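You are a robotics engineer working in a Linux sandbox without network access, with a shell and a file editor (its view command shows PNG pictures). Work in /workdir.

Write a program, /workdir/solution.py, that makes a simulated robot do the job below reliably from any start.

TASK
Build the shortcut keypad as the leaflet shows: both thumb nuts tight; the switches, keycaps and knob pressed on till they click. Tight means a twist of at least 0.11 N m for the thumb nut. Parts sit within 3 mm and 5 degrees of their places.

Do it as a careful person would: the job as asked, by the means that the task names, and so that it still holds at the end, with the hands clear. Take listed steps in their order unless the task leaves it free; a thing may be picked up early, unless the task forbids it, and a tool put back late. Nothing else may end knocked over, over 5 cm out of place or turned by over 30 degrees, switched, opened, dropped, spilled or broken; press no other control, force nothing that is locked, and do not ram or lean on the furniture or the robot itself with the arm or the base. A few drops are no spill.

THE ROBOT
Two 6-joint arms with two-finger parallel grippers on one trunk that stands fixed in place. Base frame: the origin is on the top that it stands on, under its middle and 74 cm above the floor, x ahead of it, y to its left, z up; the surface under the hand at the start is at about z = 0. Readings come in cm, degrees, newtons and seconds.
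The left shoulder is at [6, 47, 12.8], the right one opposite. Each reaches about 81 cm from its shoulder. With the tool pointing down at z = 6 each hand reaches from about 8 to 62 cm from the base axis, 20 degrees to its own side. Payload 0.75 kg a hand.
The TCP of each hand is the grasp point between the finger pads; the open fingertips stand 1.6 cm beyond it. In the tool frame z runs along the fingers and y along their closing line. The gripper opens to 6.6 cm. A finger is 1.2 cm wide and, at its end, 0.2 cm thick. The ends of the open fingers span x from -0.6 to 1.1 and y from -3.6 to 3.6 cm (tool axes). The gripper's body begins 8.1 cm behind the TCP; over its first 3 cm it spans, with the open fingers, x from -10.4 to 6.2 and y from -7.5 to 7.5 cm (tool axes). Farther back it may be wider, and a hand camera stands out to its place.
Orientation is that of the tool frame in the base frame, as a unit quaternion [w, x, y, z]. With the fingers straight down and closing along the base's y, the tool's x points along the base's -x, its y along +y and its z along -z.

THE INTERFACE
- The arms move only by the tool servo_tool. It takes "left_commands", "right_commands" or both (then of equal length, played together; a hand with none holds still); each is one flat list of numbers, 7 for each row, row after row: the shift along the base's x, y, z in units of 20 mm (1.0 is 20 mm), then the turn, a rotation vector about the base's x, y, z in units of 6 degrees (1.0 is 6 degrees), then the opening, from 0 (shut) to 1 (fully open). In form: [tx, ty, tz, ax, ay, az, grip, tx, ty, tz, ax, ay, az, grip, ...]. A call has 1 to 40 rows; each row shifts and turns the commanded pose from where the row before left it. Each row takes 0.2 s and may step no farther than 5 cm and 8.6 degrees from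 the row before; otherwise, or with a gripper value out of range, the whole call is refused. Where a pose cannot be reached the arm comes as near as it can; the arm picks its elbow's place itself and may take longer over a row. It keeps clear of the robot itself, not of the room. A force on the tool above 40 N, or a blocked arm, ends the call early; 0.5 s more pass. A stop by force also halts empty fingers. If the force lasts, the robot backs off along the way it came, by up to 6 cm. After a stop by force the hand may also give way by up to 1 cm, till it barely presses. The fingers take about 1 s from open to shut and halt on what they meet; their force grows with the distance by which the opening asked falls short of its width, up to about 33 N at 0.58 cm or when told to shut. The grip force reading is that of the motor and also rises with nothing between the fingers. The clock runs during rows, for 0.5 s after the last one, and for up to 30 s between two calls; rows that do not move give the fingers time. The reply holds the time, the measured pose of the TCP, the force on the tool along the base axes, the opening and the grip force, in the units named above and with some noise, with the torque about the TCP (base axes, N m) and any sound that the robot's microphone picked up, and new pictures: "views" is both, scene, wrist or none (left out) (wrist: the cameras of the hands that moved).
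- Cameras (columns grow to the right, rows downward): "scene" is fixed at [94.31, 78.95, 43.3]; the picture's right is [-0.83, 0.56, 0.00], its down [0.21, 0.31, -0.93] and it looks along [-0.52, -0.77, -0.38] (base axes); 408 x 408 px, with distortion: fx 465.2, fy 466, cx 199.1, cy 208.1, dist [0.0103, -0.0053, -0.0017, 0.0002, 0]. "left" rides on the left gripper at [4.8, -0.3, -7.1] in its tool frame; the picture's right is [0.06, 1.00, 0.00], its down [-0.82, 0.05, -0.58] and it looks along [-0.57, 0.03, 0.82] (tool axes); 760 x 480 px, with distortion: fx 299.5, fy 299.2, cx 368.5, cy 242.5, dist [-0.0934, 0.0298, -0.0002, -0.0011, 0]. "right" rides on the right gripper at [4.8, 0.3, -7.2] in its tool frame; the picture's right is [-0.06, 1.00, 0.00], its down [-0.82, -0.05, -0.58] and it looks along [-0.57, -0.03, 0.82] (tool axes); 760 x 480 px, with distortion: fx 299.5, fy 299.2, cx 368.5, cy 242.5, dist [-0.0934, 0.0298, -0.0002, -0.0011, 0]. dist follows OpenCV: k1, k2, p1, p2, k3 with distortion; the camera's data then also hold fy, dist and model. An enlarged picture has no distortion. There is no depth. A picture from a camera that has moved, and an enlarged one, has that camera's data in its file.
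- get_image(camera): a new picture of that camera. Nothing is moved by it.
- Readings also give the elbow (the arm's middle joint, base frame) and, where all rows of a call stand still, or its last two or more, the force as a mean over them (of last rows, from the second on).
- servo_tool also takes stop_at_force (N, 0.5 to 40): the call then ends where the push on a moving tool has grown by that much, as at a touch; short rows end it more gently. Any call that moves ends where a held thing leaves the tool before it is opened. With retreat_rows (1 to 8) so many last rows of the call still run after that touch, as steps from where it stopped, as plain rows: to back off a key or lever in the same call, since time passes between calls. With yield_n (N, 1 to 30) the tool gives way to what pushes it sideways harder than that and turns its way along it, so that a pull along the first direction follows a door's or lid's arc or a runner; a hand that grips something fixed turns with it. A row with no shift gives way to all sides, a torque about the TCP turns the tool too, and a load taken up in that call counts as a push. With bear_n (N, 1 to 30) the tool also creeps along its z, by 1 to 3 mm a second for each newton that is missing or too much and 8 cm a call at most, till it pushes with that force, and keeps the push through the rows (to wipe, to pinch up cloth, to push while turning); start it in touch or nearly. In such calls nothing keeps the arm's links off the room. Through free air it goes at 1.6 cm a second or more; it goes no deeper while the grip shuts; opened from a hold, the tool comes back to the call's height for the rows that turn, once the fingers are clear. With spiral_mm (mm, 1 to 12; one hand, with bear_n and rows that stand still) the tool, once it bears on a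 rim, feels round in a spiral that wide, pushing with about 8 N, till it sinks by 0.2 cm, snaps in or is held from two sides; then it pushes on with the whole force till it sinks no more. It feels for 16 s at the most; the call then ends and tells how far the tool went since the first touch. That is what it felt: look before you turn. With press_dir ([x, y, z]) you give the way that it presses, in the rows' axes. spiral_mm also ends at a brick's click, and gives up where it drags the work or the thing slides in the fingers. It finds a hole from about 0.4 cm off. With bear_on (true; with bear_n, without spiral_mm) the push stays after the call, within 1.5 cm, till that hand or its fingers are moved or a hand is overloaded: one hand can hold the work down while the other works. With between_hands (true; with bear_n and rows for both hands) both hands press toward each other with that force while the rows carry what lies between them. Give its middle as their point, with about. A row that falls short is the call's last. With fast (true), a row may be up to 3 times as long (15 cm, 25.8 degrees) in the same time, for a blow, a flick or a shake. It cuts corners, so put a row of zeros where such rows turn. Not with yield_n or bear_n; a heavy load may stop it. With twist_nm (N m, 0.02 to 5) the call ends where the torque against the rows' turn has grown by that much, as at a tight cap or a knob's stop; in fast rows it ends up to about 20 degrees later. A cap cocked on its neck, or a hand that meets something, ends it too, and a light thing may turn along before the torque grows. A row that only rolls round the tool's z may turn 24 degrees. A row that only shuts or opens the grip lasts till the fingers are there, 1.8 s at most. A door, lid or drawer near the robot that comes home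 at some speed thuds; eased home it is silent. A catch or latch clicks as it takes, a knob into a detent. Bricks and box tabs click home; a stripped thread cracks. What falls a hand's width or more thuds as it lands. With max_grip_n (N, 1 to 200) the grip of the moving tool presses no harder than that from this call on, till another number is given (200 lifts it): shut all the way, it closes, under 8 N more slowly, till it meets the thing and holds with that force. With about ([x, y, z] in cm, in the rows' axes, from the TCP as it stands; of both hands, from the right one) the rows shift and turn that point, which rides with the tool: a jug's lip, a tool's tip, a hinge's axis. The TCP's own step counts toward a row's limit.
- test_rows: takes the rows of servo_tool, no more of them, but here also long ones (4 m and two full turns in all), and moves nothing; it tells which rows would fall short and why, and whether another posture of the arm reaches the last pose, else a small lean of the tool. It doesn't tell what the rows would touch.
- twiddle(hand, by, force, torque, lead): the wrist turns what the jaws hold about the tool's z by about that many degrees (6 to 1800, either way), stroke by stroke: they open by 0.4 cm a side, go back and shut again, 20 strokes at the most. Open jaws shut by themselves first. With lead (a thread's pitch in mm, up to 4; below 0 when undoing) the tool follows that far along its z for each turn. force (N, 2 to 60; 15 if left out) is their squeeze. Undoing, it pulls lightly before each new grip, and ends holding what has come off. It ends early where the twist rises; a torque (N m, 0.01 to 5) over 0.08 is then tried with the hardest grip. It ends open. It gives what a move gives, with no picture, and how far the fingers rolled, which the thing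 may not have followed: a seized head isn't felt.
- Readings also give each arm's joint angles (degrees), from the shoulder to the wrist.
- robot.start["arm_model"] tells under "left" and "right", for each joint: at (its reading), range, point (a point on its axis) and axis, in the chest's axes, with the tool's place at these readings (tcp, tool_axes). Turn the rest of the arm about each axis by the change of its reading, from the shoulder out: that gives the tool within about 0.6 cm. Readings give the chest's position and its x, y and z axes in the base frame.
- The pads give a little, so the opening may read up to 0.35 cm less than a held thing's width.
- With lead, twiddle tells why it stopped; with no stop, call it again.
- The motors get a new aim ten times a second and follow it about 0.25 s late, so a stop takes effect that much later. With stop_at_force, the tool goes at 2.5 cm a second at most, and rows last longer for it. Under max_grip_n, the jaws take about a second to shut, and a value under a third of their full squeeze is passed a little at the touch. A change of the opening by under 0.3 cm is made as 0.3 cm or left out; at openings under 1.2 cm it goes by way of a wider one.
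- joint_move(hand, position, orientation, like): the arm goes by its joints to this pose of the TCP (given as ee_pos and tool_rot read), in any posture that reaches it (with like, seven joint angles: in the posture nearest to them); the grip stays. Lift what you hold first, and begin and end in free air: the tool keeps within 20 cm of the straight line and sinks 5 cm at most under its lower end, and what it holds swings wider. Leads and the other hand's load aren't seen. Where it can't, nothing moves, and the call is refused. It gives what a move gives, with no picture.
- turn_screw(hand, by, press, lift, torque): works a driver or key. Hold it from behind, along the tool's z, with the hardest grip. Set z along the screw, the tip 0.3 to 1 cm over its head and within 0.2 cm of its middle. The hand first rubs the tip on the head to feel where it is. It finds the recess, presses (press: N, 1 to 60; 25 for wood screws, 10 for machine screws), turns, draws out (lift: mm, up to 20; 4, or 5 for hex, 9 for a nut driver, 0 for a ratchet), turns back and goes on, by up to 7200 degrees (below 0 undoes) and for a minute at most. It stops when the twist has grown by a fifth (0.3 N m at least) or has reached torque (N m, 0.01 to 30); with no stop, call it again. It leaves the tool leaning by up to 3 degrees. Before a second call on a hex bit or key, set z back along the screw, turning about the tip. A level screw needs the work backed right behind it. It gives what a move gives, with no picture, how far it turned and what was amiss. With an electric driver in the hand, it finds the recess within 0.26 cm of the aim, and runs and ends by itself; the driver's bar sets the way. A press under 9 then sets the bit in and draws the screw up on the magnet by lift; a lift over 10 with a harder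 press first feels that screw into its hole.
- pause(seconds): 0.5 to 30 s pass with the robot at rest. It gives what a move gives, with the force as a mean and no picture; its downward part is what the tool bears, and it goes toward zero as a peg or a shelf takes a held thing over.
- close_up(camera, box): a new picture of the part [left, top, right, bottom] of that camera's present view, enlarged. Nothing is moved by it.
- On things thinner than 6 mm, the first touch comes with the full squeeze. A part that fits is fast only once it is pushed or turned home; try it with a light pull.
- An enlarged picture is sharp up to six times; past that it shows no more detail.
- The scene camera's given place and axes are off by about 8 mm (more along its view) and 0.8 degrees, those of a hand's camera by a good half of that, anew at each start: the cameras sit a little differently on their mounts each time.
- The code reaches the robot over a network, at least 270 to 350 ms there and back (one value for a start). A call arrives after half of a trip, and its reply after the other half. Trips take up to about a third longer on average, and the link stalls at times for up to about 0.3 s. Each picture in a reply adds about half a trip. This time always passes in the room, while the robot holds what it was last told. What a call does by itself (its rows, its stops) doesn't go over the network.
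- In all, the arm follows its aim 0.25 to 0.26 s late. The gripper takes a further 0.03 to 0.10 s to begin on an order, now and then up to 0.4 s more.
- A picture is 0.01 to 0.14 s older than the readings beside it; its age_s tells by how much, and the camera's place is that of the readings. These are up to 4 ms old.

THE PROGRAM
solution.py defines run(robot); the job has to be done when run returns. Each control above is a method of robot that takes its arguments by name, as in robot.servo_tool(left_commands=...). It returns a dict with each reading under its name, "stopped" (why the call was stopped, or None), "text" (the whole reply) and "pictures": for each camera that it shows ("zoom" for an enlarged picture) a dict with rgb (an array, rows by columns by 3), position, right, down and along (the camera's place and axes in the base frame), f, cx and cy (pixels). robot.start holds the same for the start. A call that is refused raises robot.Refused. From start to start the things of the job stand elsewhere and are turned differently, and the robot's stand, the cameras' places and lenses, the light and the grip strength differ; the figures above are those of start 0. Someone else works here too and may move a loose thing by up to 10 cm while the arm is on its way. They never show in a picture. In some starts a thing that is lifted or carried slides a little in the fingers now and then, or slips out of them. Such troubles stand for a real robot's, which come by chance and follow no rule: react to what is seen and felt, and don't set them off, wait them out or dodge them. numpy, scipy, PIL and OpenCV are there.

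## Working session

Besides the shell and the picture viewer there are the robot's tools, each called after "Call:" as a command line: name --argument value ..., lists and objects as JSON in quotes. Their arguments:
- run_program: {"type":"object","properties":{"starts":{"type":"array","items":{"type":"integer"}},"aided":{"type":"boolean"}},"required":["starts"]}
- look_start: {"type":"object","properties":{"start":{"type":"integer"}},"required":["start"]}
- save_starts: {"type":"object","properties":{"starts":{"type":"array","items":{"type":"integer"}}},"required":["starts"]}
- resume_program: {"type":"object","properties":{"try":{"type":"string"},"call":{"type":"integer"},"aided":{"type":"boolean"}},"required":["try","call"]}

Start 0 reads:
t: 0.0
left_ee_pos: [29.08, 30.08, 30.14]
left_tool_rot: [-0.003, 0.0, 1.0, 0.003]
left_contact_force: [0.3, -0.4, -0.3]
left_moment: [0.01, -0.03, -0.02]
left_opening: 6.61
left_finger_force: 0.1
left_joint angles: [36.2, -12.1, 0.0, 89.1, 0.1, 103.4, 36.1]
left_elbow: [5.61, 47.3, 43.41]
right_ee_pos: [28.98, -1.99, 21.16]
right_tool_rot: [-0.003, 0.001, 1.0, -0.007]
right_contact_force: [0.3, -0.7, -0.4]
right_moment: [-0.01, -0.01, 0.02]
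right_opening: 6.61
right_finger_force: 0.1
right_joint angles: [63.0, 33.7, 0.0, 43.5, -0.1, 103.7, 63.0]
right_elbow: [15.8, -27.79, 34.48]
chest position: [-0.01, -0.0, 12.82]
chest axes: [[1.0, -0.0002, 0.0], [0.0002, 1.0, 0.0], [0.0, 0.0, 1.0]]
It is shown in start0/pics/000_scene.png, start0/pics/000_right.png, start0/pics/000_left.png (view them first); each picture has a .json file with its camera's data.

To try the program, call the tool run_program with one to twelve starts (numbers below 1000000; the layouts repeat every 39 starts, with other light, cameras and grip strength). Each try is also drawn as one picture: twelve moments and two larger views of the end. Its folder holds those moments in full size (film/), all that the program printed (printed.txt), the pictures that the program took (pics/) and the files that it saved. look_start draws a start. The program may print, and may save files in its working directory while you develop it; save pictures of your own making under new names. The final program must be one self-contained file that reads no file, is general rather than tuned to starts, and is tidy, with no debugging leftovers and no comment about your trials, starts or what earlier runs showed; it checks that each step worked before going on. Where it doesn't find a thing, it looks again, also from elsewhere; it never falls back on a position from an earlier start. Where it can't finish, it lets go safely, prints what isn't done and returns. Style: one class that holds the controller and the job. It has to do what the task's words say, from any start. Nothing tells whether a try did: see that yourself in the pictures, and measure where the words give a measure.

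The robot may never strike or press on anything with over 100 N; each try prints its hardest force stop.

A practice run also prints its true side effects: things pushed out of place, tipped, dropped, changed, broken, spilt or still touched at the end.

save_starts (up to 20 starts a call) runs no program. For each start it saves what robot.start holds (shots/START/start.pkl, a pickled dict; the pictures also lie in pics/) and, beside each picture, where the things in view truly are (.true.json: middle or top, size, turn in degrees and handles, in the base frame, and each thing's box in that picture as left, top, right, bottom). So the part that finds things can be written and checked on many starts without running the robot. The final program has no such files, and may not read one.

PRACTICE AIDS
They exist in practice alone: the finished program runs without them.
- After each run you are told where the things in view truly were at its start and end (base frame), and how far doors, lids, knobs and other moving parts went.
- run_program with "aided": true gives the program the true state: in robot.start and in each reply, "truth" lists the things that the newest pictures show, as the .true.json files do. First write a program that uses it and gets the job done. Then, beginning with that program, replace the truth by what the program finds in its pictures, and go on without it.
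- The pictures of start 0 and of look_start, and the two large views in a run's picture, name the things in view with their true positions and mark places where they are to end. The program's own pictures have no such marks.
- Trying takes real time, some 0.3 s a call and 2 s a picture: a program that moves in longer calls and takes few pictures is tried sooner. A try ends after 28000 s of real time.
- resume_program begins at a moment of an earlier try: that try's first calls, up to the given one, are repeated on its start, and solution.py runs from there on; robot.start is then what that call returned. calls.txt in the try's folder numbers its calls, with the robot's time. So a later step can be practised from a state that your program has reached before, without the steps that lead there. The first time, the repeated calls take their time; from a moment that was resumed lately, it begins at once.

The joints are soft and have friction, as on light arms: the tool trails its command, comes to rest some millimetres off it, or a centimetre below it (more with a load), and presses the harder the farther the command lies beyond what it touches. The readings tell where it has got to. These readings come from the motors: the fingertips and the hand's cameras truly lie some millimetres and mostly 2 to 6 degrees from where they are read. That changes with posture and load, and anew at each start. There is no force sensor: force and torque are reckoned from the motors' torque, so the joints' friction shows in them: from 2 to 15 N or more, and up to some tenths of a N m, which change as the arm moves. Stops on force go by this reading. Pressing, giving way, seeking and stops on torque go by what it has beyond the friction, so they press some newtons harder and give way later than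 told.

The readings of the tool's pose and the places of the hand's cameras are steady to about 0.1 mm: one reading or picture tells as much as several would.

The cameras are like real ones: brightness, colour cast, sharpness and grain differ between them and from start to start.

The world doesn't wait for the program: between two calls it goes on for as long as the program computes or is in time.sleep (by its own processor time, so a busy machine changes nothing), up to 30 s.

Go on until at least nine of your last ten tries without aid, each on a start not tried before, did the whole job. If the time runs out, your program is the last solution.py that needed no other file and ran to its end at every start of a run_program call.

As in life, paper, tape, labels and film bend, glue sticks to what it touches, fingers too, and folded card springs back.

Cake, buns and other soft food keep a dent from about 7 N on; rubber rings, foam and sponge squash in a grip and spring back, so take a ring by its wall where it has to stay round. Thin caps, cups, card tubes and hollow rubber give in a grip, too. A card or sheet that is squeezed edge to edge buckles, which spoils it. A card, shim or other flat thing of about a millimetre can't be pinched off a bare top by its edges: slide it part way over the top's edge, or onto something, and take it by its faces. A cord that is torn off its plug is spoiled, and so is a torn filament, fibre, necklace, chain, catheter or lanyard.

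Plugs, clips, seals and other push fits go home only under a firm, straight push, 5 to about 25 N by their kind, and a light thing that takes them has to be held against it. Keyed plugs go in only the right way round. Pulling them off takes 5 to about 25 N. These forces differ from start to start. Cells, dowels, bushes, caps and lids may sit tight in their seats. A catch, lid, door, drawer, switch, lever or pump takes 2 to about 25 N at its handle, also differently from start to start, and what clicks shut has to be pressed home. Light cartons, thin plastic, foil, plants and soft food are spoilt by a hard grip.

```bash
cd /workdir; ls -laR . | head -50; cat start0/pics/*.json; nproc; free -g; python3 -c "import cv2, scipy, numpy; print(cv2.__version__, scipy.__version__, numpy.__version__)"; pip list 2>/dev/null
```

```text
.:
total 16
drwxr-xr-x  4 agent agent 4096 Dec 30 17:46 .
drwxr-xr-x 22 root  root  4096 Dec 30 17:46 ..
drwxr-xr-x  2 agent agent 4096 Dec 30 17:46 pics
drwxr-xr-x  3 agent agent 4096 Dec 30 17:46 start0

./pics:
total 8
drwxr-xr-x 2 agent agent 4096 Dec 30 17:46 .
drwxr-xr-x 4 agent agent 4096 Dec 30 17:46 ..

./start0:
total 12
drwxr-xr-x 3 agent agent 4096 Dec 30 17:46 .
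drwxr-xr-x 4 agent agent 4096 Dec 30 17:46 ..
drwxr-xr-x 2 agent agent 4096 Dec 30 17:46 pics

./start0/pics:
total 1320
drwxr-xr-x 2 agent agent   4096 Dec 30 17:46 .
drwxr-xr-x 3 agent agent   4096 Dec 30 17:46 ..
-rw-r--r-- 1 agent agent    274 Jan  1  1970 000_left.json
-rw-r--r-- 1 agent agent 469477 Jan  1  1970 000_left.png
-rw-r--r-- 1 agent agent    275 Jan  1  1970 000_right.json
-rw-r--r-- 1 agent agent 557131 Jan  1  1970 000_right.png
-rw-r--r-- 1 agent agent    273 Jan  1  1970 000_scene.json
-rw-r--r-- 1 agent agent 298802 Jan  1  1970 000_scene.png
{"position": [24.42, 29.75, 37.24], "right": [-0.0576, 0.9983, 0.0057], "down": [0.8209, 0.0441, 0.5694], "along": [0.5682, 0.0375, -0.822], "f": 299.5, "cx": 368.5, "cy": 242.5, "fy": 299.2, "dist": [-0.0934, 0.0298, -0.0002, -0.0011, 0], "model": "radial", "age_s": 0.018}{"position": [24.27, -1.68, 28.23], "right": [0.0626, 0.9979, -0.0141], "down": [0.8193, -0.0434, 0.5718], "along": [0.57, -0.0474, -0.8203], "f": 299.5, "cx": 368.5, "cy": 242.5, "fy": 299.2, "dist": [-0.0934, 0.0298, -0.0002, -0.0011, 0], "model": "radial", "age_s": 0.045}{"position": [94.31, 78.95, 43.3], "right": [-0.8284, 0.5601, 0.0], "down": [0.2126, 0.3145, -0.9252], "along": [-0.5182, -0.7664, -0.3796], "f": 465.2, "cx": 199.1, "cy": 208.1, "fy": 466.0, "dist": [0.0103, -0.0053, -0.0017, 0.0002, 0], "model": "radial", "age_s": 0.084}2
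               total        used        free      shared  buff/cache   available
Mem:               3           0           3           0           0           3
Swap:              0           0           0
4.12.0 1.16.1 2.3.5
```

View /workdir/start0/pics/000_scene.png

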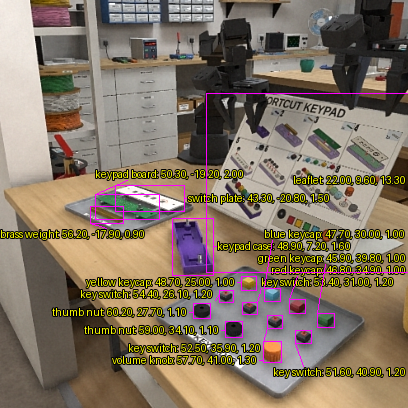

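View /workdir/start0/pics/000_right.png

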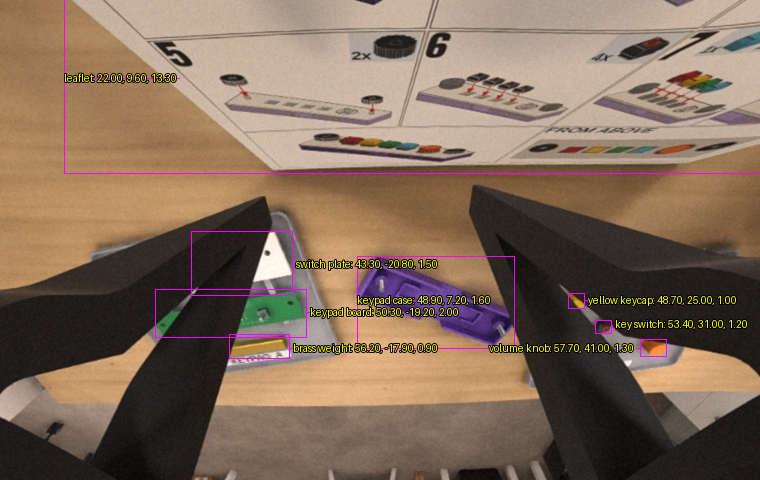

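View /workdir/start0/pics/000_left.png

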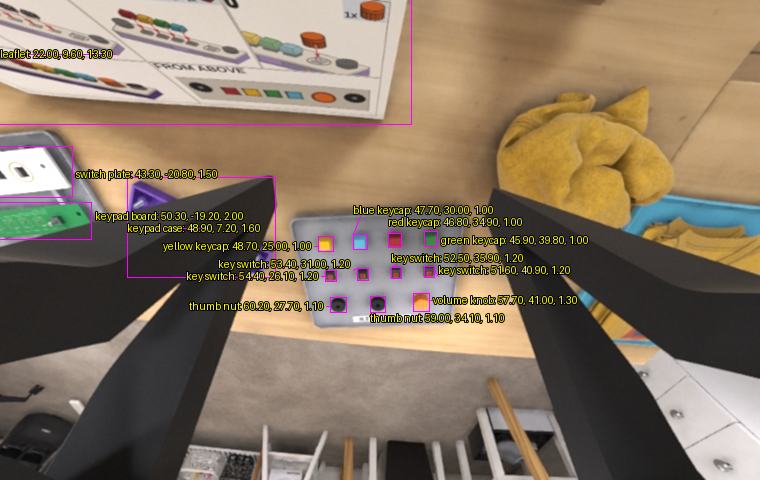

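Call:
save_starts --starts '[0,1,2,3,4,5,6,7,8,9,10,11,12,13,14,15,16,17,18,19]'

```text
shots/0: start.pkl, pics/000_scene.true.json, pics/000_right.true.json, pics/000_left.true.json
shots/1: start.pkl, pics/000_scene.true.json, pics/000_right.true.json, pics/000_left.true.json
shots/2: start.pkl, pics/000_scene.true.json, pics/000_right.true.json, pics/000_left.true.json
shots/3: start.pkl, pics/000_scene.true.json, pics/000_right.true.json, pics/000_left.true.json
shots/4: start.pkl, pics/000_scene.true.json, pics/000_right.true.json, pics/000_left.true.json
shots/5: start.pkl, pics/000_scene.true.json, pics/000_right.true.json, pics/000_left.true.json
shots/6: start.pkl, pics/000_scene.true.json, pics/000_right.true.json, pics/000_left.true.json
shots/7: start.pkl, pics/000_scene.true.json, pics/000_right.true.json, pics/000_left.true.json
shots/8: start.pkl, pics/000_scene.true.json, pics/000_right.true.json, pics/000_left.true.json
shots/9: start.pkl, pics/000_scene.true.json, pics/000_right.true.json, pics/000_left.true.json
shots/10: start.pkl, pics/000_scene.true.json, pics/000_right.true.json, pics/000_left.true.json
shots/11: start.pkl, pics/000_scene.true.json, pics/000_right.true.json, pics/000_left.true.json
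shots/12: start.pkl, pics/000_scene.true.json, pics/000_right.true.json, pics/000_left.true.json
shots/13: start.pkl, pics/000_scene.true.json, pics/000_right.true.json, pics/000_left.true.json
shots/14: start.pkl, pics/000_scene.true.json, pics/000_right.true.json, pics/000_left.true.json
shots/15: start.pkl, pics/000_scene.true.json, pics/000_right.true.json, pics/000_left.true.json
shots/16: start.pkl, pics/000_scene.true.json, pics/000_right.true.json, pics/000_left.true.json
shots/17: start.pkl, pics/000_scene.true.json, pics/000_right.true.json, pics/000_left.true.json
shots/18: start.pkl, pics/000_scene.true.json, pics/000_right.true.json, pics/000_left.true.json
shots/19: start.pkl, pics/000_scene.true.json, pics/000_right.true.json, pics/000_left.true.json
```

```bash
cd /workdir; ls -R shots | head -40; cat shots/0/pics/*.true.json 2>/dev/null | head -100
```

```text
shots:
0
1
10
11
12
13
14
15
16
17
18
19
2
3
4
5
6
7
8
9

shots/0:
pics
start.pkl

shots/0/pics:
000_left.json
000_left.png
000_left.true.json
000_right.json
000_right.png
000_right.true.json
000_scene.json
000_scene.png
000_scene.true.json

shots/1:
pics
start.pkl
{"time_s": 0.0, "things": [{"name": "keypad case", "centre": [48.9, 7.2, 1.6], "size": [20.4, 5.4, 3.2], "yaw": 65.0, "tilt": 0, "foot_top_z": [0.0, 3.2], "box": [127, 177, 275, 277]}, {"name": "brass weight", "centre": [56.2, -17.9, 0.9], "size": [11.0, 1.6, 1.0], "yaw": 103.0, "tilt": 0, "foot_top_z": [0.4, 1.5]}, {"name": "keypad board", "centre": [50.3, -19.2, 2.0], "size": [19.2, 4.4, 2.1], "yaw": 103.0, "tilt": 0, "foot_top_z": [1.0, 3.1], "box": [-30, 202, 91, 239]}, {"name": "switch plate", "centre": [43.3, -20.8, 1.5], "size": [20.4, 5.4, 0.5], "yaw": 103.0, "tilt": 0, "foot_top_z": [1.2, 1.7], "box": [-31, 146, 72, 197]}, {"name":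 "thumb nut", "centre": [60.2, 27.7, 1.1], "size": [2.5, 2.5, 1.4], "yaw": 100.0, "tilt": 0, "foot_top_z": [0.4, 1.8], "box": [330, 297, 346, 312]}, {"name": "thumb nut", "centre": [59.0, 34.1, 1.1], "size": [2.5, 2.5, 1.4], "yaw": 100.0, "tilt": 0, "foot_top_z": [0.4, 1.8], "box": [370, 296, 385, 312]}, {"name": "key switch", "centre": [54.4, 26.1, 1.2], "size": [1.6, 1.6, 1.5], "yaw": 100.0, "tilt": 0, "foot_top_z": [0.4, 1.9], "box": [325, 270, 336, 281]}, {"name": "key switch", "centre": [53.4, 31.0, 1.2], "size": [1.6, 1.6, 1.5], "yaw": 100.0, "tilt": 0, "foot_top_z": [0.4, 1.9], "box": [357, 268, 368, 280]}, {"name": "key switch", "centre": [52.5, 35.9, 1.2], "size": [1.6, 1.6, 1.5], "yaw": 100.0, "tilt": 0, "foot_top_z": [0.4, 1.9], "box": [391, 267, 401, 278]}, {"name": "key switch", "centre": [51.6, 40.9, 1.2], "size": [1.6, 1.6, 1.5], "yaw": 100.0, "tilt": 0, "foot_top_z": [0.4, 1.9], "box": [424, 266, 434, 277]}, {"name": "red keycap", "centre": [46.8, 34.9, 1.0], "size": [1.8, 1.8, 1.2], "yaw": 100.0, "tilt": 0, "foot_top_z": [0.4, 1.6], "box": [388, 233, 401, 247]}, {"name": "yellow keycap", "centre": [48.7, 25.0, 1.0], "size": [1.8, 1.8, 1.2], "yaw": 100.0, "tilt": 0, "foot_top_z": [0.4, 1.6], "box": [318, 236, 333, 251]}, {"name": "green keycap", "centre": [45.9, 39.8, 1.0], "size": [1.8, 1.8, 1.2], "yaw": 100.0, "tilt": 0, "foot_top_z": [0.4, 1.6], "box": [424, 231, 437, 246]}, {"name": "blue keycap", "centre": [47.7, 30.0, 1.0], "size": [1.8, 1.8, 1.2], "yaw": 100.0, "tilt": 0, "foot_top_z": [0.4, 1.6], "box": [353, 234, 367, 249]}, {"name": "volume knob", "centre": [57.7, 41.0, 1.3], "size": [2.4, 2.4, 1.7], "yaw": 100.0, "tilt": 0, "foot_top_z": [0.4, 2.1], "box": [413, 293, 429, 311]}, {"name": "leaflet", "centre": [22.0, 9.6, 13.3], "size": [42.0, 19.3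, 26.5], "yaw": 92.0, "tilt": 0, "foot_top_z": [0.0, 26.5], "box": [-47, -19, 411, 124]}]}{"time_s": 0.0, "things": [{"name": "keypad case", "centre": [48.9, 7.2, 1.6], "size": [20.4, 5.4, 3.2], "yaw": 65.0, "tilt": 0, "foot_top_z": [0.0, 3.2], "box": [357, 256, 514, 348]}, {"name": "brass weight", "centre": [56.2, -17.9, 0.9], "size": [11.0, 1.6, 1.0], "yaw": 103.0, "tilt": 0, "foot_top_z": [0.4, 1.5], "box": [229, 334, 289, 358]}, {"name": "keypad board", "centre": [50.3, -19.2, 2.0], "size": [19.2, 4.4, 2.1], "yaw": 103.0, "tilt": 0, "foot_top_z": [1.0, 3.1], "box": [155, 289, 306, 337]}, {"name": "switch plate", "centre": [43.3, -20.8, 1.5], "size": [20.4, 5.4, 0.5], "yaw": 103.0, "tilt": 0, "foot_top_z": [1.2, 1.7], "box": [191, 231, 292, 295]}, {"name": "thumb nut", "centre": [60.2, 27.7, 1.1], "size": [2.5, 2.5, 1.4], "yaw": 100.0, "tilt": 0, "foot_top_z": [0.4, 1.8]}, {"name": "thumb nut", "centre": [59.0, 34.1, 1.1], "size": [2.5, 2.5, 1.4], "yaw": 100.0, "tilt": 0, "foot_top_z": [0.4, 1.8]}, {"name": "key switch", "centre": [54.4, 26.1, 1.2], "size": [1.6, 1.6, 1.5], "yaw": 100.0, "tilt": 0, "foot_top_z": [0.4, 1.9]}, {"name": "key switch", "centre": [53.4, 31.0, 1.2], "size": [1.6, 1.6, 1.5], "yaw": 100.0, "tilt": 0, "foot_top_z": [0.4, 1.9], "box": [595, 320, 611, 333]}, {"name": "key switch", "centre": [52.5, 35.9, 1.2], "size": [1.6, 1.6, 1.5], "yaw": 100.0, "tilt": 0, "foot_top_z": [0.4, 1.9]}, {"name": "key switch", "centre": [51.6, 40.9, 1.2], "size": [1.6, 1.6, 1.5], "yaw": 100.0, "tilt": 0, "foot_top_z": [0.4, 1.9]}, {"name": "red keycap", "centre": [46.8, 34.9, 1.0], "size": [1.8, 1.8, 1.2], "yaw": 100.0, "tilt": 0, "foot_top_z": [0.4, 1.6]}, {"name": "yellow keycap", "centre": [48.7, 25.0, 1.0], "size": [1.8, 1.8, 1.2], "yaw": 100.0, "tilt": 0, "foot_top_z":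 [0.4, 1.6], "box": [568, 293, 584, 308]}, {"name": "green keycap", "centre": [45.9, 39.8, 1.0], "size": [1.8, 1.8, 1.2], "yaw": 100.0, "tilt": 0, "foot_top_z": [0.4, 1.6]}, {"name": "blue keycap", "centre": [47.7, 30.0, 1.0], "size": [1.8, 1.8, 1.2], "yaw": 100.0, "tilt": 0, "foot_top_z": [0.4, 1.6]}, {"name": "volume knob", "centre": [57.7, 41.0, 1.3], "size": [2.4, 2.4, 1.7], "yaw": 100.0, "tilt": 0, "foot_top_z": [0.4, 2.1], "box": [640, 339, 666, 356]}, {"name": "leaflet", "centre": [22.0, 9.6, 13.3], "size": [42.0, 19.3, 26.5], "yaw": 92.0, "tilt": 0, "foot_top_z": [0.0, 26.5], "box": [64, -17, 779, 173]}]}{"time_s": 0.0, "things": [{"name": "keypad case", "centre": [48.9, 7.2, 1.6], "size": [20.4, 5.4, 3.2], "yaw": 65.0, "tilt": 0, "foot_top_z": [0.0, 3.2], "box": [172, 218, 213, 275]}, {"name": "brass weight", "centre": [56.2, -17.9, 0.9], "size": [11.0, 1.6, 1.0], "yaw": 103.0, "tilt": 0, "foot_top_z": [0.4, 1.5], "box": [90, 206, 123, 223]}, {"name": "keypad board", "centre": [50.3, -19.2, 2.0], "size": [19.2, 4.4, 2.1], "yaw": 103.0, "tilt": 0, "foot_top_z": [1.0, 3.1], "box": [95, 194, 159, 219]}, {"name": "switch plate", "centre": [43.3, -20.8, 1.5], "size": [20.4, 5.4, 0.5], "yaw": 103.0, "tilt": 0, "foot_top_z": [1.2, 1.7], "box": [115, 185, 184, 211]}, {"name": "thumb nut", "centre": [60.2, 27.7, 1.1], "size": [2.5, 2.5, 1.4], "yaw": 100.0, "tilt": 0, "foot_top_z": [0.4, 1.8], "box": [193, 303, 210, 318]}, {"name": "thumb nut", "centre": [59.0, 34.1, 1.1], "size": [2.5, 2.5, 1.4], "yaw": 100.0, "tilt": 0, "foot_top_z": [0.4, 1.8], "box": [225, 321, 242, 337]}, {"name": "key switch", "centre": [54.4, 26.1, 1.2], "size": [1.6, 1.6, 1.5], "yaw": 100.0, "tilt": 0, "foot_top_z": [0.4, 1.9], "box": [219, 290, 233, 302]}, {"name": "key switch", "centre": [53.4,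 31.0, 1.2], "size": [1.6, 1.6, 1.5], "yaw": 100.0, "tilt": 0, "foot_top_z": [0.4, 1.9], "box": [242, 302, 257, 314]}, {"name": "key switch", "centre": [52.5, 35.9, 1.2], "size": [1.6, 1.6, 1.5], "yaw": 100.0, "tilt": 0, "foot_top_z": [0.4, 1.9], "box": [267, 315, 282, 328]}, {"name": "key switch", "centre": [51.6, 40.9, 1.2], "size": [1.6, 1.6, 1.5], "yaw": 100.0, "tilt": 0, "foot_top_z": [0.4, 1.9], "box": [295, 330, 311, 343]}, {"name": "red keycap", "centre": [46.8, 34.9, 1.0], "size": [1.8, 1.8, 1.2], "yaw": 100.0, "tilt": 0, "foot_top_z": [0.4, 1.6], "box": [289, 299, 305, 313]}, {"name": "yellow keycap", "centre": [48.7, 25.0, 1.0], "size": [1.8, 1.8, 1.2], "yaw": 100.0, "tilt": 0, "foot_top_z": [0.4, 1.6], "box": [241, 276, 256, 290]}, {"name": "green keycap", "centre": [45.9, 39.8, 1.0], "size": [1.8, 1.8, 1.2], "yaw": 100.0, "tilt": 0, "foot_top_z": [0.4, 1.6], "box": [317, 313, 334, 327]}, {"name": "blue keycap", "centre": [47.7, 30.0, 1.0], "size": [1.8, 1.8, 1.2], "yaw": 100.0, "tilt": 0, "foot_top_z": [0.4, 1.6], "box": [264, 288, 280, 301]}, {"name": "volume knob", "centre": [57.7, 41.0, 1.3], "size": [2.4, 2.4, 1.7], "yaw": 100.0, "tilt": 0, "foot_top_z": [0.4, 2.1], "box": [263, 341, 281, 362]}, {"name": "leaflet", "centre": [22.0, 9.6, 13.3], "size": [42.0, 19.3, 26.5], "yaw": 92.0, "tilt": 0, "foot_top_z": [0.0, 26.5], "box": [206, 93, 410, 272]}]}
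```

Call:
save_starts --starts '[20,21,22,23,24,25,26,27,28,29,30,31,32,33,34,35,36,37,38,39]'

```text
shots/20: start.pkl, pics/000_scene.true.json, pics/000_right.true.json, pics/000_left.true.json
shots/21: start.pkl, pics/000_scene.true.json, pics/000_right.true.json, pics/000_left.true.json
shots/22: start.pkl, pics/000_scene.true.json, pics/000_right.true.json, pics/000_left.true.json
shots/23: start.pkl, pics/000_scene.true.json, pics/000_right.true.json, pics/000_left.true.json
shots/24: start.pkl, pics/000_scene.true.json, pics/000_right.true.json, pics/000_left.true.json
shots/25: start.pkl, pics/000_scene.true.json, pics/000_right.true.json, pics/000_left.true.json
shots/26: start.pkl, pics/000_scene.true.json, pics/000_right.true.json, pics/000_left.true.json
shots/27: start.pkl, pics/000_scene.true.json, pics/000_right.true.json, pics/000_left.true.json
shots/28: start.pkl, pics/000_scene.true.json, pics/000_right.true.json, pics/000_left.true.json
shots/29: start.pkl, pics/000_scene.true.json, pics/000_right.true.json, pics/000_left.true.json
shots/30: start.pkl, pics/000_scene.true.json, pics/000_right.true.json, pics/000_left.true.json
shots/31: start.pkl, pics/000_scene.true.json, pics/000_right.true.json, pics/000_left.true.json
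shots/32: start.pkl, pics/000_scene.true.json, pics/000_right.true.json, pics/000_left.true.json
shots/33: start.pkl, pics/000_scene.true.json, pics/000_right.true.json, pics/000_left.true.json
shots/34: start.pkl, pics/000_scene.true.json, pics/000_right.true.json, pics/000_left.true.json
shots/35: start.pkl, pics/000_scene.true.json, pics/000_right.true.json, pics/000_left.true.json
shots/36: start.pkl, pics/000_scene.true.json, pics/000_right.true.json, pics/000_left.true.json
shots/37: start.pkl, pics/000_scene.true.json, pics/000_right.true.json, pics/000_left.true.json
shots/38: start.pkl, pics/000_scene.true.json, pics/000_right.true.json, pics/000_left.true.json
shots/39: start.pkl, pics/000_scene.true.json, pics/000_right.true.json, pics/000_left.true.json
```

```bash
cd /workdir; mkdir -p dev; cat > dev/lay.py <<'E'
import json,pickle,glob,numpy as np
from PIL import Image
for s in range(40):
    T={}
    for c in ['scene','left','right']:
        for t in json.load(open(f'shots/{s}/pics/000_{c}.true.json'))['things']:
            T.setdefault(t['name'],{})[tuple(t['centre'])]=t
    st=pickle.load(open(f'shots/{s}/start.pkl','rb'))
    def f(n): 
        return ' '.join('(%.0f,%.0f y%.0f)'%(t['centre'][0],t['centre'][1],t['yaw']) for t in T.get(n,{}).values())
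    print(s,'case',f('keypad case'),'w',f('brass weight'),'b',f('keypad board'),'p',f('switch plate'),'nut',f('thumb nut'),'knob',f('volume knob'),'red',f('red keycap'),'leaf',f('leaflet'),'L',np.round(st['left_ee_pos']),'R',np.round(st['right_ee_pos']), [n for n in T if n not in ['keypad case','brass weight','keypad board','switch plate','thumb nut','volume knob','leaflet','key switch','red keycap','green keycap','blue keycap','yellow keycap']])
st=pickle.load(open(f'shots/0/start.pkl','rb'))
for k,v in st.items():
    if k!='pictures': print(k,v)
print({k:list(v.keys()) for k,v in st['pictures'].items()})
E
python3 dev/lay.py
```

```text
0 case (49,7 y65) w (56,-18 y103) b (50,-19 y103) p (43,-21 y103) nut (60,28 y100) (59,34 y100) knob (58,41 y100) red (47,35 y100) leaf (22,10 y92) L [29. 30. 30.] R [29. -2. 21.] []
1 case (44,-2 y89) w (53,-28 y90) b (47,-28 y90) p (40,-28 y90) nut (54,17 y93) (53,24 y93) knob (53,31 y93) red (41,26 y93) leaf (16,1 y90) L [34. 25. 26.] R [35. -8. 21.] []
2 case (49,-5 y91) w (57,-39 y60) b (52,-36 y60) p (46,-32 y60) nut (54,12 y88) (55,18 y88) knob (55,26 y88) red (43,22 y88) leaf (20,-10 y95) L [37. 19. 21.] R [ 27. -10.  21.] []
3 case (50,-9 y85) w (57,-35 y95) b (51,-35 y95) p (44,-36 y95) nut (60,12 y95) (59,19 y95) knob (58,26 y95) red (47,21 y95) leaf (20,-5 y79) L [32. 73. 20.] R [ 27. -11.  21.] []
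4 case (49,-6 y76) w (59,-33 y107) b (53,-35 y107) p (46,-37 y107) nut (57,12 y92) (56,18 y92) knob (56,26 y92) red (45,21 y92) leaf (22,-6 y82) L [30. 18. 25.] R [ 33. -13.  21.] []
5 case (50,5 y91) w (59,-24 y80) b (53,-23 y80) p (46,-22 y80) nut (55,22 y88) (55,29 y88) knob (56,36 y88) red (44,32 y88) leaf (21,2 y87) L [39. 39. 28.] R [35. -7. 21.] []
6 case (51,-9 y116) w (59,-36 y89) b (53,-36 y89) p (46,-36 y89) nut (57,12 y92) (57,19 y92) knob (56,26 y92) red (45,21 y92) leaf (21,-9 y87) L [37. 20. 21.] R [ 33. -13.  21.] []
7 case (45,-7 y106) w (54,-34 y94) b (48,-34 y94) p (41,-35 y94) nut (54,14 y102) (53,20 y102) knob (51,27 y102) red (41,21 y102) leaf (18,-9 y91) L [32. 14. 23.] R [ 33. -12.  21.] []
8 case (46,-6 y95) w (54,-38 y73) b (48,-36 y73) p (42,-34 y73) nut (54,12 y82) (54,18 y82) knob (56,25 y82) red (43,23 y82) leaf (17,-7 y90) L [32. 16. 25.] R [ 27. -11.  21.] []
9 case (52,-6 y111) w (56,-34 y88) b (50,-34 y88) p (42,-34 y88) nut (57,12 y90) (57,18 y90) knob (57,26 y90) red (45,22 y90) leaf (19,-9 y97) L [32. 16. 25.] R [ 34. -10.  21.] []
10 case (51,9 y99) w (56,-18 y104) b (51,-20 y104) p (44,-22 y104) nut (58,26 y84) (58,33 y84) knob (59,40 y84) red (47,37 y84) leaf (21,7 y85) L [28. 22. 33.] R [29. -1. 21.] []
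11 case (52,-8 y98) w (59,-35 y79) b (53,-34 y79) p (46,-33 y79) nut (59,12 y88) (59,18 y88) knob (59,25 y88) red (47,22 y88) leaf (22,-6 y97) L [31. 73. 20.] R [ 34. -10.  24.] []
12 case (52,2 y90) w (59,-22 y94) b (53,-22 y94) p (46,-23 y94) nut (55,21 y82) (56,28 y82) knob (57,35 y82) red (44,32 y82) leaf (21,0 y104) L [28. 22. 30.] R [29. -3. 21.] []
13 case (50,-7 y68) w (60,-37 y74) b (54,-36 y74) p (47,-34 y74) nut (56,11 y86) (57,18 y86) knob (58,24 y86) red (46,21 y86) leaf (21,-5 y75) L [37. 20. 21.] R [27. -9. 21.] []
14 case (52,-2 y86) w (57,-32 y79) b (52,-31 y79) p (44,-29 y79) nut (56,16 y86) (56,23 y86) knob (57,30 y86) red (44,27 y86) leaf (21,0 y80) L [37. 19. 21.] R [ 27. -10.  27.] []
15 case (49,4 y87) w (60,-22 y103) b (54,-23 y103) p (47,-25 y103) nut (60,23 y97) (59,29 y97) knob (58,36 y97) red (47,31 y97) leaf (21,4 y94) L [34. 25. 21.] R [28. -6. 25.] []
16 case (50,-8 y102) w (59,-35 y100) b (53,-36 y100) p (46,-37 y100) nut (57,12 y90) (57,18 y90) knob (57,26 y90) red (45,22 y90) leaf (24,-10 y77) L [32. 73. 20.] R [ 32. -16.  24.] []
17 case (51,3 y97) w (57,-23 y92) b (51,-23 y92) p (44,-24 y92) nut (56,22 y94) (56,28 y94) knob (55,35 y94) red (44,31 y94) leaf (22,5 y89) L [30. 19. 28.] R [35. -5. 21.] []
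18 case (50,3 y82) w (59,-25 y81) b (53,-24 y81) p (46,-23 y81) nut (59,23 y99) (58,29 y99) knob (57,36 y99) red (46,30 y99) leaf (18,1 y95) L [34. 25. 27.] R [35. -5. 21.] []
19 case (52,-7 y75) w (60,-35 y77) b (54,-34 y77) p (47,-32 y77) nut (57,12 y92) (57,18 y92) knob (56,25 y92) red (45,21 y92) leaf (21,-9 y86) L [37. 20. 21.] R [ 32. -15.  21.] []
20 case (51,-7 y90) w (60,-32 y100) b (54,-33 y100) p (47,-34 y100) nut (56,11 y83) (57,18 y83) knob (58,24 y83) red (45,22 y83) leaf (22,-8 y87) L [36. 21. 21.] R [ 26. -12.  21.] []
21 case (47,-6 y112) w (51,-32 y96) b (45,-33 y96) p (38,-34 y96) nut (53,12 y87) (54,18 y87) knob (54,25 y87) red (42,22 y87) leaf (17,-9 y88) L [33. 13. 21.] R [ 34. -11.  21.] []
22 case (51,-6 y83) w (56,-32 y116) b (50,-35 y116) p (44,-38 y116) nut (57,12 y94) (57,19 y94) knob (56,26 y94) red (45,21 y94) leaf (18,-8 y96) L [37. 20. 21.] R [ 33. -14.  21.] []
23 case (49,-7 y93) w (60,-35 y82) b (54,-34 y82) p (46,-33 y82) nut (56,13 y96) (56,20 y96) knob (55,26 y96) red (44,21 y96) leaf (19,-7 y95) L [36. 21. 21.] R [ 32. -15.  27.] []
24 case (49,-6 y74) w (56,-32 y101) b (50,-33 y101) p (43,-35 y101) nut (57,12 y90) (57,18 y90) knob (57,26 y90) red (45,22 y90) leaf (20,-5 y95) L [37. 20. 21.] R [27. -9. 27.] []
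25 case (49,9 y99) w (59,-22 y71) b (53,-20 y71) p (46,-18 y71) nut (60,28 y97) (59,34 y97) knob (59,41 y97) red (47,36 y97) leaf (21,8 y96) L [40. 44. 24.] R [29. -0. 21.] []
26 case (51,-7 y97) w (59,-31 y93) b (53,-32 y93) p (46,-32 y93) nut (58,11 y83) (59,18 y83) knob (60,24 y83) red (48,22 y83) leaf (22,-9 y97) L [31. 18. 25.] R [28. -9. 28.] []
27 case (51,3 y93) w (57,-24 y82) b (51,-23 y82) p (44,-22 y82) nut (57,23 y91) (57,29 y91) knob (57,36 y91) red (45,32 y91) leaf (19,1 y99) L [36. 34. 29.] R [34. -8. 21.] []
28 case (51,8 y87) w (56,-20 y82) b (50,-19 y82) p (43,-18 y82) nut (57,27 y90) (57,34 y90) knob (57,40 y90) red (45,36 y90) leaf (23,7 y92) L [30. 29. 27.] R [29. -0. 21.] []
29 case (51,2 y64) w (56,-26 y76) b (50,-25 y76) p (43,-23 y76) nut (58,21 y87) (58,28 y87) knob (58,35 y87) red (46,31 y87) leaf (20,3 y84) L [29. 20. 29.] R [35. -7. 21.] []
30 case (52,-8 y102) w (58,-36 y83) b (52,-36 y83) p (45,-35 y83) nut (56,12 y88) (57,19 y88) knob (57,26 y88) red (45,22 y88) leaf (18,-8 y91) L [38. 19. 21.] R [28. -8. 25.] []
31 case (50,-9 y69) w (57,-35 y93) b (51,-35 y93) p (44,-35 y93) nut (55,12 y85) (56,18 y85) knob (56,25 y85) red (44,22 y85) leaf (22,-10 y99) L [32. 73. 20.] R [34. -9. 21.] []
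32 case (51,1 y82) w (57,-27 y76) b (51,-26 y76) p (44,-24 y76) nut (57,22 y90) (57,28 y90) knob (57,36 y90) red (45,32 y90) leaf (20,6 y96) L [36. 32. 28.] R [28. -6. 27.] []
33 case (49,-6 y86) w (56,-36 y91) b (50,-36 y91) p (42,-36 y91) nut (59,12 y89) (59,18 y89) knob (59,25 y89) red (47,21 y89) leaf (20,-4 y92) L [32. 16. 29.] R [34. -9. 21.] []
34 case (52,3 y99) w (58,-23 y84) b (52,-22 y84) p (44,-21 y84) nut (56,22 y90) (56,28 y90) knob (56,35 y90) red (44,31 y90) leaf (19,0 y100) L [28. 21. 31.] R [35. -3. 21.] []
35 case (50,-8 y62) w (59,-33 y85) b (53,-33 y85) p (46,-32 y85) nut (56,12 y94) (56,19 y94) knob (55,26 y94) red (44,21 y94) leaf (22,-6 y106) L [31. 73. 20.] R [ 34. -11.  21.] []
36 case (51,-8 y94) w (59,-33 y96) b (53,-33 y96) p (45,-34 y96) nut (55,13 y93) (55,19 y93) knob (54,26 y93) red (43,22 y93) leaf (18,-7 y96) L [38. 18. 21.] R [ 33. -12.  21.] []
37 case (51,-7 y86) w (60,-36 y85) b (54,-35 y85) p (47,-35 y85) nut (57,11 y77) (58,18 y77) knob (60,24 y77) red (47,23 y77) leaf (20,-5 y93) L [38. 18. 21.] R [ 34. -11.  25.] []
38 case (52,-7 y66) w (58,-32 y86) b (52,-32 y86) p (45,-32 y86) nut (55,11 y88) (55,18 y88) knob (56,25 y88) red (44,21 y88) leaf (21,-4 y97) L [31. 18. 29.] R [ 33. -13.  26.] []
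39 case (49,7 y65) w (56,-18 y103) b (50,-19 y103) p (43,-21 y103) nut (60,28 y100) (59,34 y100) knob (58,41 y100) red (47,35 y100) leaf (22,10 y92) L [30. 29. 32.] R [29. -0. 21.] []
stopped None
text t: 0.0
left_ee_pos: [29.08, 30.08, 30.14]
left_tool_rot: [-0.003, 0.0, 1.0, 0.003]
left_contact_force: [0.3, -0.4, -0.3]
left_moment: [0.01, -0.03, -0.02]
left_opening: 6.61
left_finger_force: 0.1
left_joint angles: [36.2, -12.1, 0.0, 89.1, 0.1, 103.4, 36.1]
left_elbow: [5.61, 47.3, 43.41]
right_ee_pos: [28.98, -1.99, 21.16]
right_tool_rot: [-0.003, 0.001, 1.0, -0.007]
right_contact_force: [0.3, -0.7, -0.4]
right_moment: [-0.01, -0.01, 0.02]
right_opening: 6.61
right_finger_force: 0.1
right_joint angles: [63.0, 33.7, 0.0, 43.5, -0.1, 103.7, 63.0]
right_elbow: [15.8, -27.79, 34.48]
chest position: [-0.01, -0.0, 12.82]
chest axes: [[1.0, -0.0002, 0.0], [0.0002, 1.0, 0.0], [0.0, 0.0, 1.0]]
t 0.0
left_ee_pos [29.08, 30.08, 30.14]
left_tool_rot [-0.003, 0.0, 1.0, 0.003]
left_contact_force [0.3, -0.4, -0.3]
left_moment [0.01, -0.03, -0.02]
left_opening 6.61
left_finger_force 0.1
left_joint angles [36.2, -12.1, 0.0, 89.1, 0.1, 103.4, 36.1]
left_elbow [5.61, 47.3, 43.41]
right_ee_pos [28.98, -1.99, 21.16]
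right_tool_rot [-0.003, 0.001, 1.0, -0.007]
right_contact_force [0.3, -0.7, -0.4]
right_moment [-0.01, -0.01, 0.02]
right_opening 6.61
right_finger_force 0.1
right_joint angles [63.0, 33.7, 0.0, 43.5, -0.1, 103.7, 63.0]
right_elbow [15.8, -27.79, 34.48]
chest position [-0.01, -0.0, 12.82]
chest axes [[1.0, -0.0002, 0.0], [0.0002, 1.0, 0.0], [0.0, 0.0, 1.0]]
arm_model {'left': {'at': [36.21, -12.08, 0.01, 89.15, 0.06, 103.44, 36.14], 'range': [[-175.0, 175.0], [-104.0, 70.0], [0.0, 0.0], [2.0, 178.0], [-175.0, 175.0], [-105.0, 126.0], [-175.0, 175.0]], 'point': [[6.0, 47.0, -4.8], [6.0, 47.0, 0.0], [6.0, 47.0, 0.0], [5.63, 47.27, 30.59], [21.36, 35.75, 35.06], [29.22, 30.0, 37.3], [29.14, 30.04, 26.83]], 'axis': [[0.0, 0.0, -1.0], [0.5907, 0.8069, 0.0], [0.0, 0.0, 0.0], [0.5907, 0.8069, 0.0], [-0.7864, 0.5757, -0.2239], [0.5909, 0.8067, -0.001], [0.0077, -0.0044, 1.0]], 'slides': [False, False, False, False, False, False, False], 'tcp': [29.08, 30.09, 17.33], 'tool_axes': [[-1.0, 0.0005, 0.0069], [0.0006, 1.0, 0.0044], [-0.0069, 0.0044, -1.0]]}, 'right': {'at': [62.99, 33.68, 0.0, 43.49, -0.1, 103.71, 62.96], 'range': [[-175.0, 175.0], [-104.0, 70.0], [0.0, 0.0], [2.0, 178.0], [-175.0, 175.0], [-105.0, 126.0], [-175.0, 175.0]], 'point': [[6.0, -47.0, -4.8], [6.0, -47.0, 0.0], [6.0, -47.0, 0.0], [15.81, -27.76, 21.67], [24.66, -10.39, 26.11], [29.09, -1.7, 28.33], [29.03, -1.86, 17.86]], 'axis': [[0.0, 0.0, 1.0], [-0.8909, 0.4542, 0.0], [0.0, 0.0, 0.0], [-0.8909, 0.4542, 0.0], [0.4428, 0.8687, 0.2221], [-0.8907, 0.4545, -0.0018], [-0.0054, -0.0144, -0.9999]], 'slides': [False, False, False, False, False, False, False], 'tcp': [28.99, -1.99, 8.36], 'tool_axes': [[-1.0, 0.0008, 0.0046], [0.0007, 0.9999, -0.0144], [-0.0046, -0.0144, -0.9999]]}}
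{'scene': ['position', 'right', 'down', 'along', 'f', 'cx', 'cy', 'fy', 'dist', 'model', 'age_s', 'rgb'], 'right': ['position', 'right', 'down', 'along', 'f', 'cx', 'cy', 'fy', 'dist', 'model', 'age_s', 'rgb'], 'left': ['position', 'right', 'down', 'along', 'f', 'cx', 'cy', 'fy', 'dist', 'model', 'age_s', 'rgb']}
```

```bash
cd /workdir; cat > dev/mont.py <<'E'
import pickle,numpy as np,cv2
ims=[]
for s in range(40):
    st=pickle.load(open(f'shots/{s}/start.pkl','rb'))
    im=st['pictures']['scene']['rgb'].copy()
    cv2.putText(im,str(s),(5,20),0,0.7,(255,0,0),2)
    ims.append(im)
for k in range(4):
    sub=ims[k*12:(k+1)*12]
    while len(sub)<12: sub.append(np.zeros_like(ims[0]))
    m=np.vstack([np.hstack(sub[i*4:(i+1)*4]) for i in range(3)])
    cv2.imwrite(f'dev/m{k}.png',m[...,::-1])
E
python3 dev/mont.py
```

```text
(no output)
```

View /workdir/dev/m0.png

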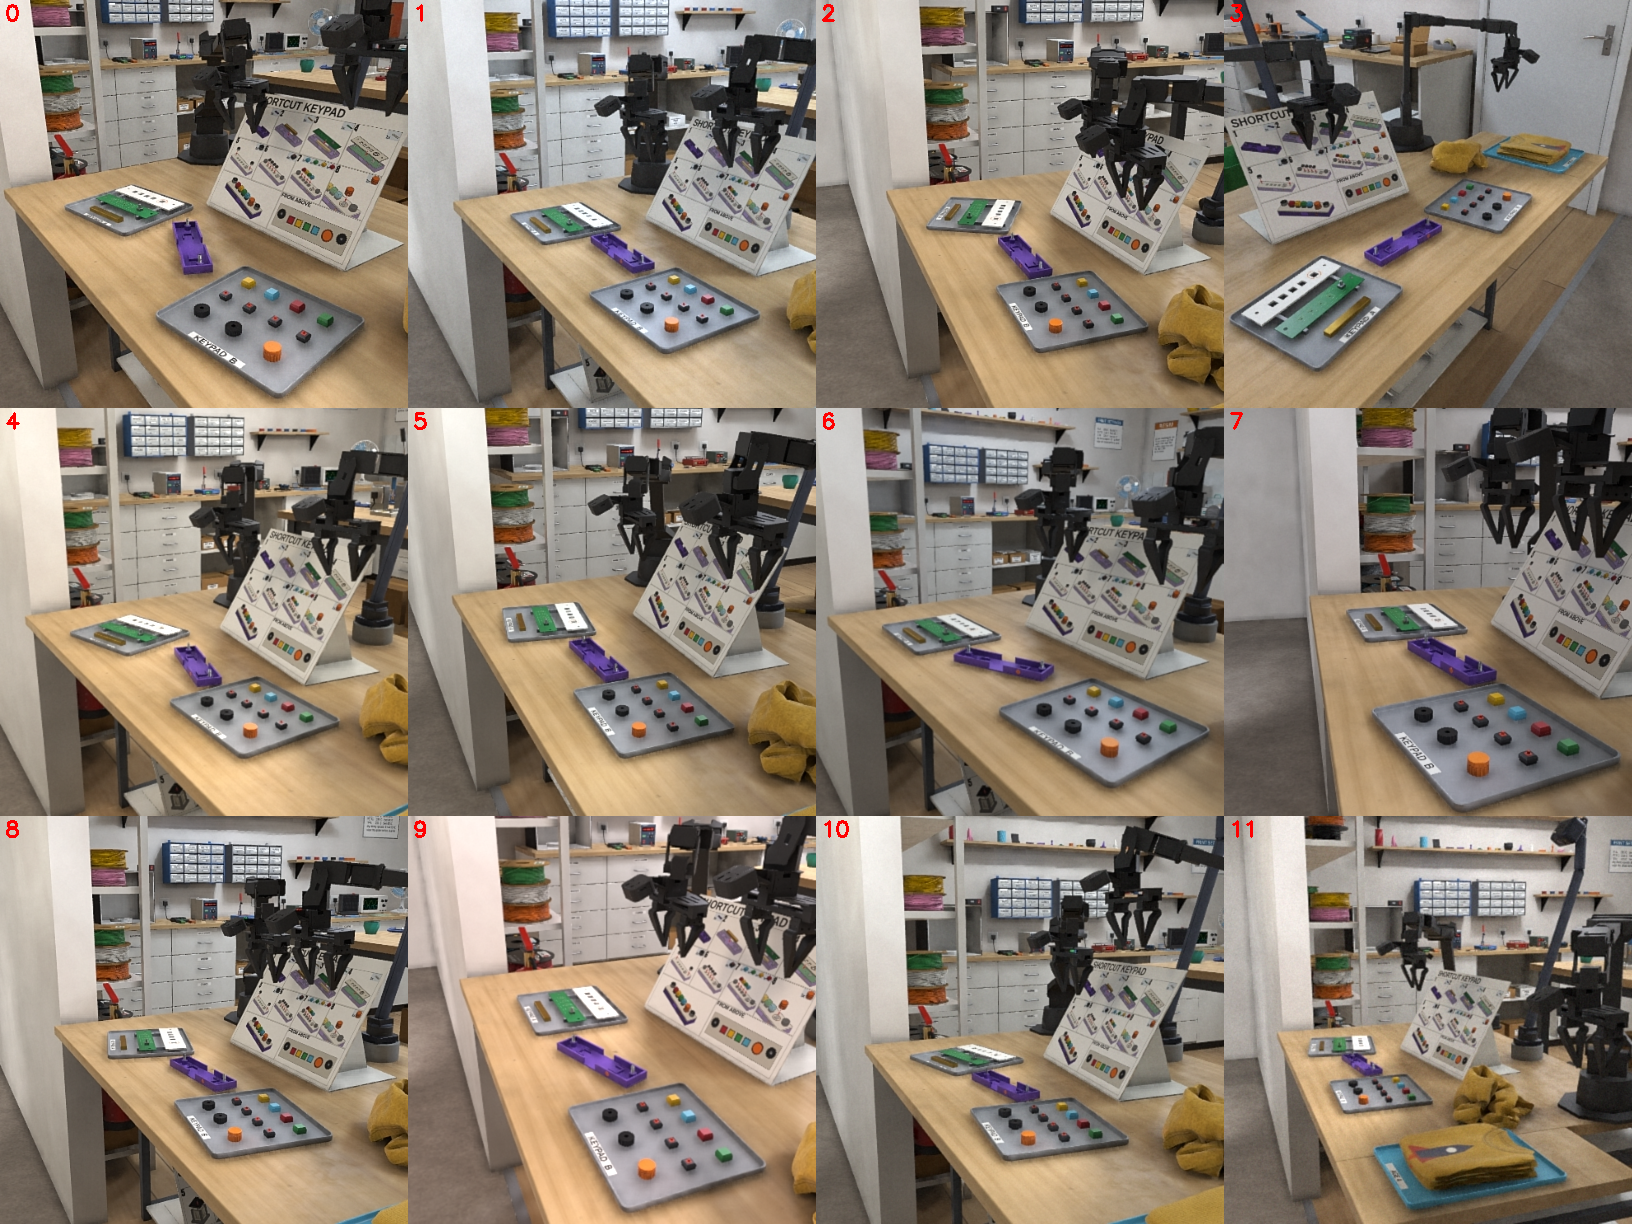

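```bash
cd /workdir; cat > solution.py <<'E'
import numpy as np
def run(robot):
    print([m for m in dir(robot) if not m.startswith('_')])
    r=robot.close_up(camera='scene',box=[0,190,215,405])
    print(r['text'], {k:{a:(b if a!='rgb' else b.shape) for a,b in v.items()} for k,v in r['pictures'].items()})
    r=robot.close_up(camera='scene',box=[0,90,190,260])
    r=robot.close_up(camera='scene',box=[0,110,100,210])
    r=robot.close_up(camera='scene',box=[80,100,180,200])
    r=robot.close_up(camera='scene',box=[130,200,250,280])
    r=robot.close_up(camera='scene',box=[190,170,320,250])
E
```

```text
(no output)
```

Call:
run_program --starts '[3]'

```text
start 3: the program ran to its end; ended at 3 s after 6 calls; force stops 0; side effects: none; picture: runs/003_start3/film.png
truly, at the start (base frame, cm): keypad case middle [49.8, -8.9, 1.6], turned 85.0 degrees; brass weight middle [57.4, -34.8, 0.9], turned 95.0 degrees; keypad board middle [51.4, -35.3, 2.0], turned 95.0 degrees; switch plate middle [44.2, -35.8, 1.5], turned 95.0 degrees; thumb nut middle [59.5, 12.3, 1.1], turned 95.0 degrees; thumb nut middle [59.0, 18.8, 1.1], turned 95.0 degrees; key switch middle [53.6, 11.3, 1.2], turned 95.0 degrees; key switch middle [53.2, 16.3, 1.2], turned 95.0 degrees; key switch middle [52.7, 21.2, 1.2], turned 95.0 degrees; key switch middle [52.3, 26.2, 1.2], turned 95.0 degrees; red keycap middle [46.9, 20.7, 1.0], turned 95.0 degrees; yellow keycap middle [47.8, 10.8, 1.0], turned 95.0 degrees; green keycap middle [46.5, 25.7, 1.0], turned 95.0 degrees; blue keycap middle [47.4, 15.8, 1.0], turned 95.0 degrees; volume knob middle [58.4, 25.8, 1.3], turned 95.0 degrees; leaflet middle [20.0, -5.0, 13.3], turned 79.0 degrees
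truly, at the end (base frame, cm): keypad case middle [49.8, -8.9, 1.6], turned 85.0 degrees; brass weight middle [57.4, -34.8, 0.9], turned 95.0 degrees; keypad board middle [51.4, -35.3, 2.0], turned 95.0 degrees; switch plate middle [44.2, -35.8, 1.5], turned 95.0 degrees; thumb nut middle [59.5, 12.3, 1.1], turned 95.0 degrees; thumb nut middle [59.0, 18.8, 1.1], turned 95.0 degrees; key switch middle [53.6, 11.3, 1.2], turned 95.0 degrees; key switch middle [53.2, 16.3, 1.2], turned 95.0 degrees; key switch middle [52.7, 21.2, 1.2], turned 95.0 degrees; key switch middle [52.3, 26.2, 1.2], turned 95.0 degrees; red keycap middle [46.9, 20.7, 1.0], turned 95.0 degrees; yellow keycap middle [47.8, 10.8, 1.0], turned 95.0 degrees; green keycap middle [46.5, 25.7, 1.0], turned 95.0 degrees; blue keycap middle [47.4, 15.8, 1.0], turned 95.0 degrees; volume knob middle [58.4, 25.8, 1.3], turned 95.0 degrees; leaflet middle [20.0, -5.0, 13.3], turned 79.0 degrees
['Refused', 'start']
1.90 times; it has an f, cx and cy of its own {'zoom': {'position': array([102.45, -75.1 ,  52.77]), 'right': array([0.8103, 0.586 , 0.    ]), 'down': array([ 0.2679, -0.3705, -0.8894]), 'along': array([-0.5211,  0.7207, -0.4572]), 'f': 822.3, 'cx': 377.7, 'cy': 34.2, 'age_s': 0.087, 'rgb': (408, 408, 3)}}
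```

```bash
cd /workdir; ls -R runs/003_start3; cat runs/003_start3/calls.txt; python3 -c "
import cv2,glob,numpy as np
f=sorted(glob.glob('runs/003_start3/pics/*zoom*.png'))
ims=[cv2.imread(x) for x in f]
print([i.shape for i in ims])
M=np.zeros((1224,1836,3),np.uint8)
for k,i in enumerate(ims):
    i=cv2.resize(i,None,fx=1.5,fy=1.5,interpolation=cv2.INTER_CUBIC)
    M[k//3*612:k//3*612+i.shape[0],k%3*612:k%3*612+i.shape[1]]=i
cv2.imwrite('dev/m.png',M)
"
```

```text
runs/003_start3:
calls.txt
film
film.png
pics
printed.txt
solution.py

runs/003_start3/film:
00_0s.png
01_0s.png
02_0s.png
03_0s.png
04_0s.png
05_0s.png
06_3s.png
07_3s.png
08_3s.png
09_3s.png
10_3s.png
11_3s.png

runs/003_start3/pics:
000_left.json
000_left.png
000_right.json
000_right.png
000_scene.json
000_scene.png
001_zoom.json
001_zoom.png
002_zoom.json
002_zoom.png
003_zoom.json
003_zoom.png
004_zoom.json
004_zoom.png
005_zoom.json
005_zoom.png
006_zoom.json
006_zoom.png
1 0.2 s close_up
2 0.7 s close_up
3 1.4 s close_up
4 1.9 s close_up
5 2.5 s close_up
6 3.0 s close_up
[(408, 408, 3), (408, 408, 3), (408, 408, 3), (408, 408, 3), (408, 408, 3), (408, 408, 3)]
```

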